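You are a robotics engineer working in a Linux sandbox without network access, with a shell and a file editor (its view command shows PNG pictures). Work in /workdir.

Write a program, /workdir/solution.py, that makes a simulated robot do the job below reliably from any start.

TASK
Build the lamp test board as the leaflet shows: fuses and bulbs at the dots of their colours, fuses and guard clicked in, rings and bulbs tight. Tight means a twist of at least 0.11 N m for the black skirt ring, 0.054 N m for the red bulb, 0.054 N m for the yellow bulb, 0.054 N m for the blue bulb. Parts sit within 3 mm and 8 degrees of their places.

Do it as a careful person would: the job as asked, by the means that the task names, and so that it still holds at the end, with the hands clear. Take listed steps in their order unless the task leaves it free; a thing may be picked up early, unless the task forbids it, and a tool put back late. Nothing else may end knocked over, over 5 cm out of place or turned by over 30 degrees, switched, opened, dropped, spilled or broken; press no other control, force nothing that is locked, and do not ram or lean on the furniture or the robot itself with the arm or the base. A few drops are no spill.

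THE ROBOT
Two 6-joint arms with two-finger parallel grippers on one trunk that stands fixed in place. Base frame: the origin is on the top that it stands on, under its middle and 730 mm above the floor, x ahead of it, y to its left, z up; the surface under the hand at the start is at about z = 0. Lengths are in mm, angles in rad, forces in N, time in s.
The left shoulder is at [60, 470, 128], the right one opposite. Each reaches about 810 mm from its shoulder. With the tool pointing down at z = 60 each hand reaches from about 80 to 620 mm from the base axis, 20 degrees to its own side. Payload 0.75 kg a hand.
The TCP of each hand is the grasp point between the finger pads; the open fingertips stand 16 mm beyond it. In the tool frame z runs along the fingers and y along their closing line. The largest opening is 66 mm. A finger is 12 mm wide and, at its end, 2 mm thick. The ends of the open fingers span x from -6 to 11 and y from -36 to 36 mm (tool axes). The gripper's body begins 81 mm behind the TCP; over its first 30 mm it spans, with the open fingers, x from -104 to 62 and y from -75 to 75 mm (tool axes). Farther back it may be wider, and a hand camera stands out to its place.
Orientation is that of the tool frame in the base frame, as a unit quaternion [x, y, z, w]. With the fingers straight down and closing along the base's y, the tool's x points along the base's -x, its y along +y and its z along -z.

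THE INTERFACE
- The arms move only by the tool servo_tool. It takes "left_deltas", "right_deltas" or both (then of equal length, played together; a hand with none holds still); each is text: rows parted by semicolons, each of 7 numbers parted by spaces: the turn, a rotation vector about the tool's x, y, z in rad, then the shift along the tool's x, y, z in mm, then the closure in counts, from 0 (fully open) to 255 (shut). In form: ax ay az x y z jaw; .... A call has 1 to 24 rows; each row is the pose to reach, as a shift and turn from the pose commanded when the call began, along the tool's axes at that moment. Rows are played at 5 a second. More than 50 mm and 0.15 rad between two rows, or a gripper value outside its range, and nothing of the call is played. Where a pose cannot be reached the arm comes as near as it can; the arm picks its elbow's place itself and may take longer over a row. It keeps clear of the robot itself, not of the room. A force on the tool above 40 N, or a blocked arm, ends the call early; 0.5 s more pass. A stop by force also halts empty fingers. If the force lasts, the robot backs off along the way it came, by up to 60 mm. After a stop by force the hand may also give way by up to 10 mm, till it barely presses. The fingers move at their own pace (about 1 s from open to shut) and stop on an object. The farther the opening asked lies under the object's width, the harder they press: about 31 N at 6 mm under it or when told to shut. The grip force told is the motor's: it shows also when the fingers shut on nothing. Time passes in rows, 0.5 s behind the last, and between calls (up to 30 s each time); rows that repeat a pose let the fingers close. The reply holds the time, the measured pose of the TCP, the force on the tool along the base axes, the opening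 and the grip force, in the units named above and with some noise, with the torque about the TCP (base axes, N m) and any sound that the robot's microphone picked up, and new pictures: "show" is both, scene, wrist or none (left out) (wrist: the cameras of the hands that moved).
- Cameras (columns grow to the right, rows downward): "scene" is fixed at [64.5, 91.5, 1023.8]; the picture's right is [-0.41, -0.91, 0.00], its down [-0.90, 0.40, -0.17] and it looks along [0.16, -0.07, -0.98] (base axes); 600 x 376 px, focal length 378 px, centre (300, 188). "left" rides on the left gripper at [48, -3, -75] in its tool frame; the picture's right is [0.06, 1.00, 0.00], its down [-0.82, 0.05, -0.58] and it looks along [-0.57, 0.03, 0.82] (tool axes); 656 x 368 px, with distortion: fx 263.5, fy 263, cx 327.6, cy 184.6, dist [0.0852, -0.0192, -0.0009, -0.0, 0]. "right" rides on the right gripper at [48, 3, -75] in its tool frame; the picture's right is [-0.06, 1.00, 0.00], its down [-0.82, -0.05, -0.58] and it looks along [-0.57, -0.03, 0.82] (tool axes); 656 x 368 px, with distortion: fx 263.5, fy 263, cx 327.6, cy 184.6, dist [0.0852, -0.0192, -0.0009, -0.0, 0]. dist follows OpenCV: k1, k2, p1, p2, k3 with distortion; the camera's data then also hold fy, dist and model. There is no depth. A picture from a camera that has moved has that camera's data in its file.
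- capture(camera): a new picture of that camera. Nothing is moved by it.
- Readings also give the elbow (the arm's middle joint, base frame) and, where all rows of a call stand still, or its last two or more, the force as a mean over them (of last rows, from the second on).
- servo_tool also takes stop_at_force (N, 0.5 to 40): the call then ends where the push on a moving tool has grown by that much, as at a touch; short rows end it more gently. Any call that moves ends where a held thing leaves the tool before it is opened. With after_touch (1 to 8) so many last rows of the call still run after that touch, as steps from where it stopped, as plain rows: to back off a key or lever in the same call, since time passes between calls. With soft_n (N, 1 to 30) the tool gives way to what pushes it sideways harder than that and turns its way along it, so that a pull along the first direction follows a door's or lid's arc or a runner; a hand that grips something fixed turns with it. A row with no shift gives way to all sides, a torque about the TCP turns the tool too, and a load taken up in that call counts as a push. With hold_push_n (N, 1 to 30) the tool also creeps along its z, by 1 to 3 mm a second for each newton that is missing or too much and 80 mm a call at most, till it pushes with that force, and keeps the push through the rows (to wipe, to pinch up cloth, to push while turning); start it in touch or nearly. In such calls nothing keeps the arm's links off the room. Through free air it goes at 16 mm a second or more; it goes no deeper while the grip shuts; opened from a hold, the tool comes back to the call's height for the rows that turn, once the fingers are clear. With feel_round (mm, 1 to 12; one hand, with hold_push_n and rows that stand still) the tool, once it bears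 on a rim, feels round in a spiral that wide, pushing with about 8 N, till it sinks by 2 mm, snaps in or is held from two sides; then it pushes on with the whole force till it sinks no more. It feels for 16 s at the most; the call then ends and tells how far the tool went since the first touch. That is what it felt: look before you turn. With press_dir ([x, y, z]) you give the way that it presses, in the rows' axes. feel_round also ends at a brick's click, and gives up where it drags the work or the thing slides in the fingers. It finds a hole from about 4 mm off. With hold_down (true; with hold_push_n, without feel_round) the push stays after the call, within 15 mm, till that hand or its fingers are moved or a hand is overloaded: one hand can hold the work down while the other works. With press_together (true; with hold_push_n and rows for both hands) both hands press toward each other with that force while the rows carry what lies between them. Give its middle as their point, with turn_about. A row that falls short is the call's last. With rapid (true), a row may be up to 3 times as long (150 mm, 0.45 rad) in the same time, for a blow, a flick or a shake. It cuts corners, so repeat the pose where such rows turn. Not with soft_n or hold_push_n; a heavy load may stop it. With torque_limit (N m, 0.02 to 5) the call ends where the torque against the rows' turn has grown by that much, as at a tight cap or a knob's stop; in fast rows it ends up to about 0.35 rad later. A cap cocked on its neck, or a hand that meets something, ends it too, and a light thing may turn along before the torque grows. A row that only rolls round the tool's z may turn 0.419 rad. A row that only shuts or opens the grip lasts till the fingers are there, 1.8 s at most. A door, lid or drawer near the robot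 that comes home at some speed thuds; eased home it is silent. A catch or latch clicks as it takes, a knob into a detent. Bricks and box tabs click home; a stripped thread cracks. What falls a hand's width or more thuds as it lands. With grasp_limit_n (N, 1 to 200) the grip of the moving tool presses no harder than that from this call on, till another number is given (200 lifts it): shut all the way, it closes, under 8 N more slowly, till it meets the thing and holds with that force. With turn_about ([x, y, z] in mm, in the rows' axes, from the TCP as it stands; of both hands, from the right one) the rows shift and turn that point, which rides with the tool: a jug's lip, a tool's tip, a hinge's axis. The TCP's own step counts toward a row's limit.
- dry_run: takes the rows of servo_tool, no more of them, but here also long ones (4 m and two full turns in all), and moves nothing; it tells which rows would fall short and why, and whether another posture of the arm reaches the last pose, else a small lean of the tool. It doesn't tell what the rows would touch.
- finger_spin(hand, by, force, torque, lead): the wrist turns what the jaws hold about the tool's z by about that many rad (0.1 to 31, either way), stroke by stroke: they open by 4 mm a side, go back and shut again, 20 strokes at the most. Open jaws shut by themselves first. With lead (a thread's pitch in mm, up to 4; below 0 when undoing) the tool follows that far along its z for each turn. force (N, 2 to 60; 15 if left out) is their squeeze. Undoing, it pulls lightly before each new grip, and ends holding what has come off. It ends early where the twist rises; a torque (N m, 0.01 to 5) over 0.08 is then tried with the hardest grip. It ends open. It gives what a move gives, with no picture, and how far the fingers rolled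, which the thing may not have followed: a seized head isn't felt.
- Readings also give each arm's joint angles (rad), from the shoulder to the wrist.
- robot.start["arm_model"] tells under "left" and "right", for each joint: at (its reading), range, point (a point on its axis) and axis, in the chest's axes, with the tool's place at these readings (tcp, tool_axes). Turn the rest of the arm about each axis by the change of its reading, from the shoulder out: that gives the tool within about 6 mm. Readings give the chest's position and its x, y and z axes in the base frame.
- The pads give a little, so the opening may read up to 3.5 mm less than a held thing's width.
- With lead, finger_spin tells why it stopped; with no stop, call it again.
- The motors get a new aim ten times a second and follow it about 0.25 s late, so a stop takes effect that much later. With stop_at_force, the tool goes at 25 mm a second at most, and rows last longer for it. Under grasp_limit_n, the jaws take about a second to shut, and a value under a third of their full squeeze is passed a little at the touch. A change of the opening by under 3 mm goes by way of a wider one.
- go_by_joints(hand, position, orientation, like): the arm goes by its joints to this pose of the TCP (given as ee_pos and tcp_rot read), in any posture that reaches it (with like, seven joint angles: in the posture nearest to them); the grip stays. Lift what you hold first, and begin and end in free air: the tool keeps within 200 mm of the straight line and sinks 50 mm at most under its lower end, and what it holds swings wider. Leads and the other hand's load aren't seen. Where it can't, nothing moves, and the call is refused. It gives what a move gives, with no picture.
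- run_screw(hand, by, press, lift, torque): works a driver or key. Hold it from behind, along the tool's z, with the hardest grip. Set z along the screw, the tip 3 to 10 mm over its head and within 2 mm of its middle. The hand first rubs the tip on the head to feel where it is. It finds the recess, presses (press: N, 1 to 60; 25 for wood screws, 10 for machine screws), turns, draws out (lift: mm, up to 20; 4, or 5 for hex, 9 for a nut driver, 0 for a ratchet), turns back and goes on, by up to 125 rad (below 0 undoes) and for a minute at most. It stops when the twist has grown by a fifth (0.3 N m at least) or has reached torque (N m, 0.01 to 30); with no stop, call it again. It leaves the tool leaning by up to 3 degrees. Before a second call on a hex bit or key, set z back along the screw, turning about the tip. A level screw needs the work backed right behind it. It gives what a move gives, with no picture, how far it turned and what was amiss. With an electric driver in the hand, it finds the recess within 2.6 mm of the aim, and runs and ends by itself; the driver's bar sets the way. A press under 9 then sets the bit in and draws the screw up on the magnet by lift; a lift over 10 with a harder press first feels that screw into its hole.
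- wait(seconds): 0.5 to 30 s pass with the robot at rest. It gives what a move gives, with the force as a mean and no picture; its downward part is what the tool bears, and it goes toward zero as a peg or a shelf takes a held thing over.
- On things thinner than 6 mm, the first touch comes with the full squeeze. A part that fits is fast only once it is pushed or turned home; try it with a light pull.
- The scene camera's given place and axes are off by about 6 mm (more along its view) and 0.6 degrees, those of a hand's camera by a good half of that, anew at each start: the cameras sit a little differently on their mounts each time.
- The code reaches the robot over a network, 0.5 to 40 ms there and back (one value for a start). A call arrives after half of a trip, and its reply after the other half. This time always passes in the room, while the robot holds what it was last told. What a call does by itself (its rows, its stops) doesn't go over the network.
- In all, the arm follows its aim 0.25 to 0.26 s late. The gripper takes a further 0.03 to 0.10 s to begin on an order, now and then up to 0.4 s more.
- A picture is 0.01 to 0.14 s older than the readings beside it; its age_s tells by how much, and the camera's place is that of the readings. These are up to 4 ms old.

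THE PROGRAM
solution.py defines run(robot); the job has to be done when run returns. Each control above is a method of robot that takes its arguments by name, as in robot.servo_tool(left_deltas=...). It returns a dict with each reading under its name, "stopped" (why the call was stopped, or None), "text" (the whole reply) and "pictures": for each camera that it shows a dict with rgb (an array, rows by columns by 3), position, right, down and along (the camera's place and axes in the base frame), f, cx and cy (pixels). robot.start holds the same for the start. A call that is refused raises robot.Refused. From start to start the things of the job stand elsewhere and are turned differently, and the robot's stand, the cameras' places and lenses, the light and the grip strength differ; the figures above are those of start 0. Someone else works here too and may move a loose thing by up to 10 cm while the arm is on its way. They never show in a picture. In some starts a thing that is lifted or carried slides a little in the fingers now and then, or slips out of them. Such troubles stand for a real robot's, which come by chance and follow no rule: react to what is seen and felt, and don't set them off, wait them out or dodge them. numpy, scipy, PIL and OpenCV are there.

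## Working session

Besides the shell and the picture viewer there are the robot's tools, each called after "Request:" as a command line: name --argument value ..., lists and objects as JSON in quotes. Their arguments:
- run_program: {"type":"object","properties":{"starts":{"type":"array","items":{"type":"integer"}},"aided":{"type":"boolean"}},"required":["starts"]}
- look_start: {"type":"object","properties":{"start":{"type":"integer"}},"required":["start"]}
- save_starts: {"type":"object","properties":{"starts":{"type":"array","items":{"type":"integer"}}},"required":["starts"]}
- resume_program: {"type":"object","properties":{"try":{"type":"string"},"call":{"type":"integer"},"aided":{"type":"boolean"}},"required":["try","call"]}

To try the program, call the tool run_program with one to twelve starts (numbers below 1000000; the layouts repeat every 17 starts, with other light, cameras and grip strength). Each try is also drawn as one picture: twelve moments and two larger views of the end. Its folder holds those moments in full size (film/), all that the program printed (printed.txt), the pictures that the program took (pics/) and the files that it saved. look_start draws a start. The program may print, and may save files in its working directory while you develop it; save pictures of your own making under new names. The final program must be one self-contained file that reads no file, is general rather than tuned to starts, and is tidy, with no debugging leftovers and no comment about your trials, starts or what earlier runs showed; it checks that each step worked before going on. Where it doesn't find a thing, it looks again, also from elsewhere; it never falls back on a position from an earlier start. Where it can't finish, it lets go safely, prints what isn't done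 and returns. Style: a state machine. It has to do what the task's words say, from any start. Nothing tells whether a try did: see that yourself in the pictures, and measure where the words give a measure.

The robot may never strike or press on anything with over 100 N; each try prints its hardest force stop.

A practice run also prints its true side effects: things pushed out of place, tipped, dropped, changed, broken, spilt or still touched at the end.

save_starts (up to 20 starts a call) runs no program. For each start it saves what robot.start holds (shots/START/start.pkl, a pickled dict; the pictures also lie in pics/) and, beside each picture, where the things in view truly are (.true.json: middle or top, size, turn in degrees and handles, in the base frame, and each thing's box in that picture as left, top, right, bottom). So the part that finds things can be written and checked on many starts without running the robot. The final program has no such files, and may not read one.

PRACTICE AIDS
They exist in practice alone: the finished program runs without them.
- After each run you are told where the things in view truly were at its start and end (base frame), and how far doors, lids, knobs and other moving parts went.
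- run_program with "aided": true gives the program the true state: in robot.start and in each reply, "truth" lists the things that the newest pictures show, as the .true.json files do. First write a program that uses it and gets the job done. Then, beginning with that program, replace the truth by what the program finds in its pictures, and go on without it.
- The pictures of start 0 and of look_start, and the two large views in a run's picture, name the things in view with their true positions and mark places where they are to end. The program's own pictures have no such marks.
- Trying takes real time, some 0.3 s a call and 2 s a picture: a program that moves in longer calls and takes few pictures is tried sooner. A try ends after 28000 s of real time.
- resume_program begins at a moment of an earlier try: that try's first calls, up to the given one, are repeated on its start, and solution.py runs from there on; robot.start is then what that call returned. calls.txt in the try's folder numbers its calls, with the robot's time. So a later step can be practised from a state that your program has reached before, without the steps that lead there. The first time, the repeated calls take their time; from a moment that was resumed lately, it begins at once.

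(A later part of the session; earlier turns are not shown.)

```bash
cd /workdir && ls && wc -l src/*.py && cat dev/t9.py
```

```text
build.py
dev
pics
runs
shots
solution.py
src
start0
tmp
    93 src/a_geom.py
   326 src/b_view.py
   299 src/c_arm.py
    46 src/d_fingers.py
    98 src/e_board.py
    94 src/f_room.py
   356 src/g_parts.py
   228 src/h_station.py
   166 src/i_plan.py
   560 src/j_job.py
  2266 total
def side_data(job,part,arm):
    for v in job.station.side_views(arm,part): log('  side',part.kind.name)
def prepare(job):
    stock=job.take_stock
    def take_stock():
        nxt=stock(); x,y=job.station.board[:2,3]
        if x>280: 
            rng=np.random.default_rng(int(x)); count=[0]
            for s in job.seats[:2]: s.done=True
            def carry():
                arm=job.arm; job.goal=job.plan.target; f=arm.follow
                def follow(path):
                    k=max(2,int(len(path)*rng.uniform(.2,1))); f(path[:k])
                arm.follow=follow
                try: job.station.travel(arm,raised(job.goal@inverse(job.grip),job.kind.entry+HOVER),job.load)
                finally: del arm.follow
                low=apply(arm.tool,job.load)[:,2].min(); at=arm.tool[:3,3]; arm.jaw=job.kind.width+17
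                arm.move(shift(*unit((job.goal[:3,3]-at)*[1,1,0])*60)@arm.tool); job.grip=None; arm.move(raised(arm.tool,50)); arm.jaw=OPEN
                g=job.station.viewpoint(arm,at*[1,1,0],280,0.)
                if g is not None: job.station.look_from(arm,g)
                log('DROP',job.kind.name,low,at,[(t['centre'],t['tilt']) for t in SPY.truth if t['name'].split()[-1]==job.kind.name.split()[-1] and t['name'][0]==job.kind.name[0] and length((t['centre']-at)[:2])<130])
                job.seat.done=True; job.station.parts.remove(job.part); return job.choose
            job.carry=carry
            return nxt
        c='blue' if y>200 or y<-60 else 'yellow'
        for s in job.seats: s.done=f'{c} dot' not in s.name and not(y>200 and s.name in('yellow fuse',))
        fin=job.finish
        def finish():
            S=job.station
            if job.grip is None:
              for p in [p for p in S.parts if isinstance(p.kind,Bulb) and p.seat is None and p.pose is not None][:2]:
                arm=min(S.arms,key=lambda a:length(a.chain.shoulder-p.middle)); job.arm=arm
                d=level(heading(p.middle-arm.chain.shoulder)*0+np.pi+ (0.6 if p.kind.colour=='red' else -.3)); T=pointing_down(p.middle+8*Z,np.pi/2*-arm.side); arm.jaw=OPEN
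                S.travel(arm,raised(T,50)); arm.move(T,20); arm.set_jaw(50); arm.move(shift(*-21*X)@T,6); arm.set_jaw(OPEN); arm.move(raised(arm.tool,60),20)
                side_data(job,p,arm)
            return fin()
        job.finish=finish
        return nxt
    job.take_stock=take_stock
def on_state(job,state): 
    log('--',state.__name__)
    if SPY.clock>750: raise RuntimeError('time')
```

```bash
cd /workdir && cat src/j_job.py
```

```text
from i_plan import *

# ---------------------------------------------------------------- the job

NUDGES = ((0, 0), (0, 0), (0, 0), (1, 0), (-1, 0), (0, 1), (0, -1))  # mm, for the tries at putting a part in
MOST_TRIES, MOST_TROUBLES, MOST_TOWS = 16, 40, 4
SLOW = 0.04  # rad a row: the wrist overshoots a stop by about a row, and slipping fingers shove the lamp aside


class Seat:
    """The place of one part on the base."""

    def __init__(self, kind, x, y, name):
        self.kind, self.name = kind, name
        self.pose = shift(x, y, kind.seat_height)
        self.done, self.tries = False, 0


def leaflet():
    """The steps of the leaflet in their order, each as a list of seats."""
    fuses, bulbs = [Fuse(colour) for colour in COLOURS], [Bulb(colour) for colour in COLOURS]
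    steps = [[Seat(fuse, (i - 1) * FUSE_STEP, FUSE_Y, fuse.name) for i, fuse in enumerate(fuses)],
             [Seat(Guard(), 0, FUSE_Y, "guard")]]
    for kinds in ([Foot()] * 3, [Shell()] * 3, [Ring()] * 3, bulbs):
        steps.append([Seat(kind, (i - 1) * LAMP_STEP, LAMP_Y, f"{kind.name} at the {COLOURS[i]} dot") for i, kind in enumerate(kinds)])
    return steps


class Job:
    """The state machine. Each state is a method that returns the next one."""

    def __init__(self, robot):
        self.steps = leaflet()
        self.seats = [seat for step in self.steps for seat in step]
        self.station = Station(robot, [Part(seat.kind) for seat in self.seats])
        self.barred, self.doubted, self.troubles, self.tows = [], [], 0, 0
        self.seat = self.part = self.plan = self.arm = self.sweep = None
        self.grip = None  # the pose of the held part in the tool's axes
        self.goal = None  # where the part is to go, as the last picture showed it
        self.lost_at = None
        self.drifts, self.snaps, self.tamped = [], 0, False
        self.turned, self.stalls = 0.0, 0

    def run(self, state=None):
        state = state or self.survey
        while state is not None:
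            #D on_state(self, state)
            try:
                state = state()
            except (Trouble, self.station.robot.Refused) as trouble:
                #D log('TROUBLE', trouble)
                self.troubles += 1
                state = self.recover if self.troubles < MOST_TROUBLES and state != self.finish else self.report

    @property
    def kind(self):
        return self.seat.kind

    @property
    def load(self):
        return None if self.grip is None else apply(self.grip, self.kind.corners)

    def holds(self):
        return abs(self.arm.width - self.kind.width + 1) < 3

    def clicked(self):
        return self.arm.snaps > self.snaps

    # -------- finding things

    def survey(self):
        station = self.station
        for spots in (SURVEY, SECOND_SURVEY):
            for arm, goal in station.rounds(spots):
                station.survey_from(arm, goal)
            if station.sightings:
                station.study_board()
                #D event('calibrated', offsets=[a.offsets for a in self.station.arms], mounts=[a.mount for a in self.station.arms], board=self.station.board)
                return self.take_stock
        return self.finish

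    def take_stock(self):
        station = self.station
        for kind in sorted(dict.fromkeys(seat.kind for seat in self.seats[::-1]), key=lambda kind: isinstance(kind, Guard)):
            station.take_stock(kind, [view for _, view in station.views])
        station.chart()
        return self.tow_base

    def tow_base(self):
        """Draws the bare base away from where no arm has room to work on it."""
        station = self.station
        self.tows += 1
        if self.tows > MOST_TOWS or awkwardness(station.arms, station.board) < 0:
            return self.choose
        tow = Tow(station)
        #D log('TOW', awkwardness(station.arms, station.board), tow.way, tow.arm.name, lp(tow.tool))
        if not tow.way.any():
            return self.choose
        arm = self.arm = tow.arm
        arm.jaw = opening = 2 * BLOCK_HALF[1] + 14
        station.travel(arm, raised(tow.tool, 40))
        arm.line_up(tow.tool, 4.0, 1.0)
        arm.sink(tow.tool, 2)
        arm.set_jaw(0)
        arm.rest()
        #D state(arm, 'closed', tow.tool)
        if abs(arm.width - 2 * BLOCK_HALF[1]) < 4:
            grip = inverse(arm.tool) @ station.board
            arm.move(shift(*tow.way) @ arm.tool, 8.0)
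            station.move_board(arm.tool @ grip)
        #D state(arm, 'towed', shift(*tow.way) @ tow.tool)
        arm.set_jaw(opening)
        arm.move(raised(arm.tool, 40), 20.0)
        return self.find_base

    def lookouts(self, place, arms=None):
        """Arms and poses from which to look for a thing: first over its last place, then all round."""
        station = self.station
        near = [] if place is None else [(self.arm, station.viewpoint(self.arm, place, 280, roll)) for roll in (0.0, 2.0, -2.0)]
        return [(arm, goal) for arm, goal in near + station.rounds(SURVEY + SECOND_SURVEY, arms) if goal is not None]

    def search(self):
        station = self.station
        for arm, goal in self.lookouts(self.lost_at):
            arm.jaw = OPEN
            station.take_stock(self.kind, [station.look_from(arm, goal)], self.doubted)
            if self.part.pose is not None:
                station.chart()
                break
        else:
            self.doubted = []
            self.seat.tries += 5
        self.lost_at = None
        return self.choose

    def find_base(self):
        station = self.station
        on_board = [apply(inverse(station.board) @ part.pose, part.kind.corners) for part in station.parts if part.seat]
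        for arm, goal in self.lookouts(station.board[:3, 3], [self.arm]):
            station.travel(arm, goal, self.load)
            view = station.look(arm)
            held = [] if self.grip is None else [apply(arm.tool, self.load)]
            fit = find_board(view, lambda board: view.hidden_with(held + [apply(board, body) for body in on_board]))
            if fit is not None:
                station.move_board(view.camera @ fit.local)
                return self.go_on
        return self.finish

    def see_seat(self, view):
        """The seat's pose as a picture shows it, or None if the base is not where it was."""
        held = [] if self.grip is None else [apply(self.arm.tool, self.load)]
        board = self.station.see_board(view, self.seat.pose[:3, 3], held)
        return None if board is None else board @ self.seat.pose

    def see_held(self, view, above=-np.inf):
        arm, fits = self.arm, []
        for spread, reaches in ((self.kind.held_spread, (12, 4, 2.5)), ([5, 1, 5, 0.02, 0.25, 0.15], (26, 10, 4, 2.5))):
            fits.append(self.kind.fit(view, arm.tool @ self.grip, np.array(spread), reaches, axes=arm.tool[:3, :3], above=above))
            if fits[0].support > 0.75:
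                break
        fit = fits[-1] if fits[-1].support > fits[0].support + 0.08 else fits[0]
        #D log('  held', fit.score, fit.support, fits.index(fit), fit.values[:3], np.degrees(fit.values[3:]), 'handle', apply(inverse(arm.tool) @ fit.pose, self.kind.handle))
        if fit.support > 0.6:
            self.grip = inverse(arm.tool) @ fit.pose

    # -------- taking a part to its seat

    def choose(self):
        station = self.station
        seats = next((step for step in ([seat for seat in step if not seat.done] for step in self.steps) if step), None)
        if seats is None:
            return self.finish
        options = []
        for kind in dict.fromkeys(seat.kind for seat in seats):
            like_seats = sorted((seat for seat in seats if seat.kind is kind), key=lambda seat: (station.board @ seat.pose)[1, 3])
            parts = sorted((part for part in station.parts if part.kind is kind and part.seat is None),
                           key=lambda part: 0.0 if part.pose is None else part.pose[1, 3])
            options += [(Plan() if part.pose is None else Planner(station, part, station.board @ seat.pose, self.barred).plan(),
                         seat, part) for seat, part in zip(like_seats, parts)]
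        self.plan, self.seat, self.part = min(options, key=lambda option: option[0].cost)
        self.seat.tries += 1
        if self.seat.tries > MOST_TRIES:
            return self.finish
        if self.plan.arm is None:
            self.part.pose, self.barred = None, []
            return self.search
        self.arm = self.plan.arm
        #D log('PLAN', self.seat.name, self.plan.cost, self.arm.name, self.plan.final, lp(self.plan.source), lp(self.plan.target), lp(self.plan.grip))
        return self.size_up if self.kind.stances is not None and length(self.part.middle - self.part.sized_up_at) > 12 else self.approach

    def size_up(self):
        """Looks at a bulb from the side, since from above its ball hides which way it points."""
        kind, part = self.kind, self.part
        middle, votes = part.middle, 0.1 * kind.stances[:, :, 2] @ part.pose[:3, 2]
        for view in itertools.islice(self.station.side_views(self.arm, part), 3):
            fit = kind.refit(view, part.pose, view.hidden)
            if fit.score > 0.55:
                middle = apply(fit.pose, kind.middle)
                votes = votes + kind.votes(view, middle, view.hidden)
            #D log('  sized', fit.score, votes.max(), votes[0], np.degrees(turn_vector(kind.stances[votes.argmax()])), truth_error(kind, fit.pose))
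            if votes[:16].max() > max(0.6, votes.max() - 0.05):
                break
        part.pose, part.sized_up_at = kind.standing(middle, votes), middle
        return self.choose

    def rise_over(self, T, tool):
        """How far the tool must rise for its fingers to hover over the part in this pose."""
        return apply(T, self.kind.corners)[:, 2].max() + FINGER_END + HOVER - tool[2, 3]

    def approach(self):
        station, arm, kind, plan = self.station, self.arm, self.kind, self.plan
        station.make_way_for(arm)
        for T in (plan.target, plan.source):
            tool = T @ inverse(plan.grip)
            if not arm.can_take([arm.solve(raised(tool, height)) for height in (50, 25, -4)]).all():
                self.barred.append((arm, tool))
                self.seat.tries -= 0.75
                return self.choose
        arm.jaw = opening_for(kind)
        station.travel(arm, raised(tool, self.rise_over(plan.source, tool)))
        view = station.look(arm)
        fit = kind.refit(view, plan.source, view.hidden)
        #D log('  seen', fit.score, fit.share, lp(inverse(plan.source) @ fit.pose), truth_error(kind, fit.pose))
        if fit.score < 0.7 - 0.01 * self.seat.tries:
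            self.lost_at, self.part.pose = self.part.middle, None
            self.doubted.append(self.lost_at)
            return self.search
        self.part.pose = kind.turned_like(fit.pose, plan.source)
        step = pose_step(inverse(plan.source) @ self.part.pose)
        if length(step[:3]) > 10 or length(step[3:]) > 0.3:
            return self.choose
        plan.source = self.part.pose
        return self.grasp

    def grasp(self):
        arm = self.arm
        tool = self.part.pose @ inverse(self.plan.grip)
        arm.line_up(tool, 3.0, 1.0)
        for _ in range(3):
            arm.sink(tool)
            arm.rest()
            if arm.tool[2, 3] < tool[2, 3] + 1.5:
                break
        grip = inverse(arm.tool) @ self.part.pose
        #D state(arm, 'grasp', tool)
        arm.set_jaw(0)
        #D state(arm, 'closed', tool)
        if not self.holds():
            self.part.wedged = arm.width > self.kind.width and bool(self.kind.end_grips())
            self.barred.append((arm, tool))
            raise Trouble(f"the fingers missed the {self.kind.name}")
        self.grip, self.part.pose, self.part.wedged, self.part.sized_up_at = grip, None, False, np.inf
        self.drifts, self.snaps, self.tamped, self.turned, self.stalls = [], arm.snaps, False, 0.0, 0
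        arm.move(raised(arm.tool, max(42 - apply(arm.tool, self.load)[:, 2].min(), 25)), 20.0)
        return self.carry

    def carry(self):
        self.goal = self.plan.target
        self.station.travel(self.arm, raised(self.goal @ inverse(self.grip), self.kind.entry + HOVER), self.load)
        return self.aim

    def put_back(self):
        self.plan.target, self.plan.final, self.drifts = self.plan.source, False, []
        return self.carry

    def aim(self):
        station = self.station
        view = station.look(self.arm)
        if not self.holds():
            raise Trouble(f"the {self.kind.name} has left the fingers")
        self.see_held(view)
        if self.plan.final:
            turn_in_seat = inverse(station.board @ self.seat.pose) @ self.plan.target
            seat = self.see_seat(view)
            if seat is None:
                return self.find_base
            self.goal, self.plan.target = seat @ turn_in_seat, station.board @ self.seat.pose @ turn_in_seat
        return self.insert

    def insert(self):
        arm, kind = self.arm, self.kind
        nudge = np.r_[NUDGES[len(self.drifts)], 0] * (not kind.clicks) - sum(self.drifts) / (len(self.drifts) + 1)
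        gate = shift(*nudge) @ raised(self.goal @ inverse(self.grip), kind.entry)
        arm.line_up(gate, 5.0, 0.6 if self.plan.final else 1.5)
        #D state(arm, 'lined', self.goal @ inverse(self.grip), arm.aside(gate))
        arm.sink(gate, kind.entry + 3)
        #D state(arm, 'sunk', self.goal @ inverse(self.grip))
        if not self.plan.final:
            return self.release
        miss = pose_step(inverse(self.goal) @ arm.tool @ self.grip)
        if kind.clicks:
            if self.clicked() or miss[2] < 8 and abs(miss[0]) < kind.end_play:
                return self.press
        else:
            if miss[2] < 3 and (miss[2] > 1.5 or length(miss[:2]) > 1.5):
                self.see_held(self.station.look(arm), kind.sunk)
                miss = pose_step(inverse(self.goal) @ arm.tool @ self.grip)
                #D log('  again', miss[:3], np.degrees(miss[3:]), truth_on_board(self.seat))
            if miss[2] < 3 and length(miss[3:5]) < 0.09:
                return self.release
        self.drifts.append((arm.tool[:3, 3] - gate[:3, 3]) * [1, 1, 0])
        arm.rest()
        arm.move(raised(gate, HOVER), 20.0)
        return self.aim if len(self.drifts) < len(NUDGES) else self.put_back

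    def press_home(self, forces, lowest):
        """Presses harder and harder, till once more after the click or till the tool is too low."""
        arm = self.arm
        for force in forces:
            heard = self.clicked()
            arm.press(force)
            #D log(f'  press {force}', arm.tool[2, 3] - lowest, arm.force)
            if heard or arm.tool[2, 3] < lowest:
                return

    def press(self):
        self.press_home((12, 17, 22), (self.goal @ inverse(self.grip))[2, 3] - 2)
        return self.release

    def release(self):
        arm, part = self.arm, self.part
        arm.rest()
        part.pose, self.grip = arm.tool @ self.grip, None
        part.seat = self.seat if self.plan.final else None
        arm.set_jaw(opening_for(self.kind))
        arm.move(raised(arm.tool, self.rise_over(part.pose, arm.tool)), 20.0)
        return self.check if self.plan.final else self.choose

    # -------- checking and fastening

    def views_of_seat(self):
        station, arm = self.station, self.arm
        arm.jaw = OPEN
        place = (station.board @ self.seat.pose)[:3, 3]
        if length(arm.tool[:3, 3] - place) < 130:
            yield station.look(arm)
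        for roll in (1.3, -1.3, 0.0):
            goal = station.viewpoint(arm, place, 150, roll)
            if goal is not None:
                yield station.look_from(arm, goal)

    def miss_in(self, view, home):
        """The fit of the part near the pose in which it should sit, and its step from there."""
        fit = self.kind.fit(view, home, np.array([1, 1, 4, 0.03, 0.03, 0.1]), (14, 4, 2.5), above=self.kind.sunk)
        return fit, pose_step(inverse(home) @ fit.pose)

    def check(self):
        """Looks whether the part sits, if need be from several sides."""
        kind, part, fits = self.kind, self.part, []
        sunk = kind.thread.advance(self.turned) if kind.thread else 0.0
        for view in self.views_of_seat():
            seat = self.see_seat(view)
            if seat is None:
                continue
            self.goal = seat
            fit, miss = self.miss_in(view, raised(seat, -sunk))
            #D log('RESULT', self.seat.name, fit.score, miss[:3], np.degrees(miss[3:]), truth_on_board(self.seat))
            if fit.score > 0.55 and length(miss[:2]) < 3 and abs(miss[2]) < 2.8 and length(miss[3:5]) < 0.09:
                part.pose = raised(self.station.board @ self.seat.pose, -sunk)
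                if kind.clicks and not self.clicked() and not self.tamped:
                    return self.tamp
                return self.reach_round if kind.thread else self.tick_off
            fits.append(kind.refit(view, fit.pose, view.hidden))
        if not fits:
            return self.find_base
        best = max(fits, key=lambda fit: fit.score)
        if kind.clicks and self.clicked():
            return self.tick_off
        if self.turned > 0.5 and length(apply(best.pose, kind.middle) - apply(self.goal, kind.middle)) < 12:
            return self.reach_round
        if kind.clicks and not self.tamped and length((best.pose - self.goal)[:2, 3]) < 1.5:
            return self.tamp
        part.seat, part.pose, self.lost_at = None, best.pose if best.score > 0.45 else None, self.goal[:3, 3]
        return self.search if part.pose is None else self.choose

    def tamp(self):
        """Presses a part that has not clicked with the tips of the shut fingers."""
        arm = self.arm
        self.tamped = True
        tool = self.plan.target @ inverse(self.plan.grip)
        top = apply(self.goal, self.kind.corners[:, 2].max() * Z)
        tool[:3, 3] = top - tool[:3, :3] @ (3.6, 0, FINGER_END)
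        arm.jaw = self.kind.width * 0.3
        self.station.travel(arm, raised(tool, HOVER))
        arm.line_up(raised(tool, 5), 5.0, 0.6)
        arm.sink(raised(tool, 5), 7)
        self.press_home((14, 22, 30), tool[2, 3] - 3)
        arm.rest()
        arm.move(raised(tool, HOVER), 20.0)
        return self.check

    def screwing_pose(self, roll=None):
        kind = self.kind
        return self.sweep.tool_at(apply(self.goal, kind.handle) + (kind.depth - kind.thread.advance(self.turned)) * Z, roll)

    def reach_round(self):
        """Brings a hand that has room to turn over the part that is to be screwed on."""
        station, sweeps = self.station, []
        for arm in sorted(station.arms, key=lambda arm: length(self.part.middle - arm.chain.shoulder)):
            station.make_way_for(arm)
            sweeps.append(Sweep(station, arm, self.part))
            if sweeps[-1].span > 1:
                break
        self.sweep = max(sweeps, key=lambda sweep: sweep.span)
        #D log('SWEEP', self.sweep.arm.name, self.sweep.first, self.sweep.span)
        if self.sweep.span == 0:
            return self.finish
        self.arm = self.sweep.arm
        self.arm.jaw = OPEN
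        tool = self.screwing_pose()
        station.travel(self.arm, raised(tool, self.rise_over(self.part.pose, tool)))
        self.goal = self.see_seat(station.look(self.arm))
        return self.find_base if self.goal is None else self.screw

    def take_hold(self, roll):
        """Turns the open fingers to the begin of a stroke and shuts them, less hard than would turn the base."""
        arm, tool = self.arm, self.screwing_pose(roll)
        arm.trim(pose(arm.tool[:3, :3], np.r_[tool[:2, 3], arm.tool[2, 3]]), 2.0)
        arm.roll(roll * arm.chain.sense, 0.4)
        if abs(arm.tool[2, 3] - tool[2, 3]) > 3:
            arm.line_up(tool, 0.0, 1.0)
        arm.trim(pose(tool[:3, :3], np.r_[tool[:2, 3], arm.tool[2, 3]]), 1.0)
        arm.jaw = self.kind.width + 6
        arm.rest()
        arm.set_jaw(0, self.kind.thread.squeeze * (1 + 0.1 * self.stalls))
        if not self.holds():
            raise Trouble(f"the fingers missed the {self.kind.name}")

    def let_go(self):
        self.arm.set_jaw(OPEN)
        self.arm.rest()
        self.arm.fix_aim()

    def lift_off(self):
        self.let_go()
        self.arm.move(raised(self.arm.tool, self.rise_over(self.part.pose, self.arm.tool)), 20.0)

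    def stroke_left(self):
        return self.sweep.first + self.sweep.span - self.arm.aim[5] * self.arm.chain.sense

    def twist_by(self, angle, pace, **options):
        """Turns the held part clockwise by so many rad a row; tells whether the twist stopped it."""
        arm = self.arm
        begin = arm.q[5]
        stalled = arm.roll(arm.aim[5] + angle * arm.chain.sense, pace, **options)
        self.turned += (arm.q[5] - begin) * arm.chain.sense
        #D state(arm, 'rolled', self.screwing_pose(), f'by {angle:.2f} turned {self.turned * 100:.0f} tw {arm.twist * 1000:.0f}', stalled)
        return stalled

    def screw(self):
        """One brisk stroke with a little push, which ends shortly before the thread does."""
        thread = self.kind.thread
        self.take_hold(self.sweep.first)
        self.arm.play([self.arm.sinking_aim(0.007)])
        brisk = min(thread.angle - 0.4 - self.turned, self.sweep.span)
        if brisk > 0.1 and self.stalls == 0 and self.twist_by(brisk, 0.3, torque_limit=thread.limit):
            return self.start_over
        if self.stroke_left() > 0.5 or brisk <= 0.1:
            return self.tighten
        self.let_go()
        return self.screw

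    def tighten(self):
        """Turns slowly till the twist stops the wrist twice at the same place."""
        arm, thread = self.arm, self.kind.thread
        centre = arm.tool[:2, 3]
        if self.twist_by(min(0.8, self.stroke_left()), SLOW, torque_limit=thread.limit):
            self.twist_by(-SLOW, SLOW)
            if self.twist_by(0.25, SLOW, torque_limit=thread.limit):
                self.twist_by(2 * SLOW, SLOW)
                self.twist_by(-SLOW / 2 - thread.play / 2, SLOW)
                self.lift_off()
                return self.check_tight
        slipping = length(arm.tool[:2, 3] - centre) > 3 or self.turned > thread.angle + 2 * np.pi * (1 + self.stalls)
        self.twist_by(-SLOW, SLOW)
        if slipping:
            return self.start_over
        if self.stroke_left() > 0.5:
            return self.tighten
        self.let_go()
        return self.screw

    def start_over(self):
        """Lets go of a part on which the fingers have slipped, since that may have shifted the base."""
        self.stalls += 1
        self.lift_off()
        return self.check if self.stalls < 6 else self.finish

    def check_tight(self):
        """A part that is tight too early and stands too high is cocked."""
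        thread, arm = self.kind.thread, self.arm
        view = self.station.look(arm)
        seat = self.see_seat(view)
        if seat is None:
            return self.find_base
        fit, miss = self.miss_in(view, raised(seat, -thread.advance(np.inf)))
        #D log('TIGHT', self.seat.name, f'{self.turned * 100:.0f}', fit.score, miss[:3], truth_on_board(self.seat))
        if self.turned < thread.angle - 0.8 and miss[2] > 1.2:
            return self.unscrew
        self.part.pose = raised(self.station.board @ self.seat.pose, -thread.advance(np.inf))
        return self.tick_off

    def unscrew(self):
        """One stroke back, till a cocked part is free again."""
        self.take_hold(self.sweep.first + self.sweep.span)
        self.twist_by(-min(self.turned + 1, self.sweep.span), 0.3)
        if self.turned > -0.5:
            self.let_go()
            return self.unscrew
        self.turned = 0.0
        return self.start_over

    def tick_off(self):
        self.seat.done = True
        self.barred, self.doubted = [], []
        return self.choose

    # -------- trouble and the end

    def recover(self):
        """After a stop, a miss or a slip: gets the hand clear and goes on from what still holds."""
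        arm = self.arm
        if arm is None:
            return self.survey if self.station.board is None else self.choose
        if self.grip is not None and self.holds():
            arm.move(raised(arm.tool, 30), 20.0)
            self.barred.append((arm, self.plan.target @ inverse(self.plan.grip)))
            return self.carry if len(self.barred) % 3 else self.put_back
        dropped = self.grip is not None
        if dropped:
            self.lost_at, self.grip = arm.tool[:3, 3] * [1, 1, 0], None
        if arm.jaw == 0:
            arm.set_jaw(min(arm.width + 17, OPEN))
        arm.move(raised(arm.tool, np.clip(SAFE_HEIGHT + 20 - arm.tool[2, 3], 10, 70)), 20.0)
        return self.search if dropped else self.go_on

    def go_on(self):
        """Takes the job up again after a break."""
        if self.part is None:
            return self.tow_base
        if self.grip is not None:
            return self.put_back
        return self.check if self.part.seat and not self.seat.done else self.choose

    def finish(self):
        if self.grip is not None:
            self.seat.tries = MOST_TRIES
            return self.put_back
        for arm in sorted(self.station.arms, key=lambda arm: arm is not self.arm):
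            self.station.park(arm)
        return self.report

    def report(self):
        undone = [seat.name for seat in self.seats if not seat.done]
        print("Not done: " + ", ".join(undone) if undone else "The lamp test board is built.")
        return None


def run(robot):
    Job(robot).run()
```

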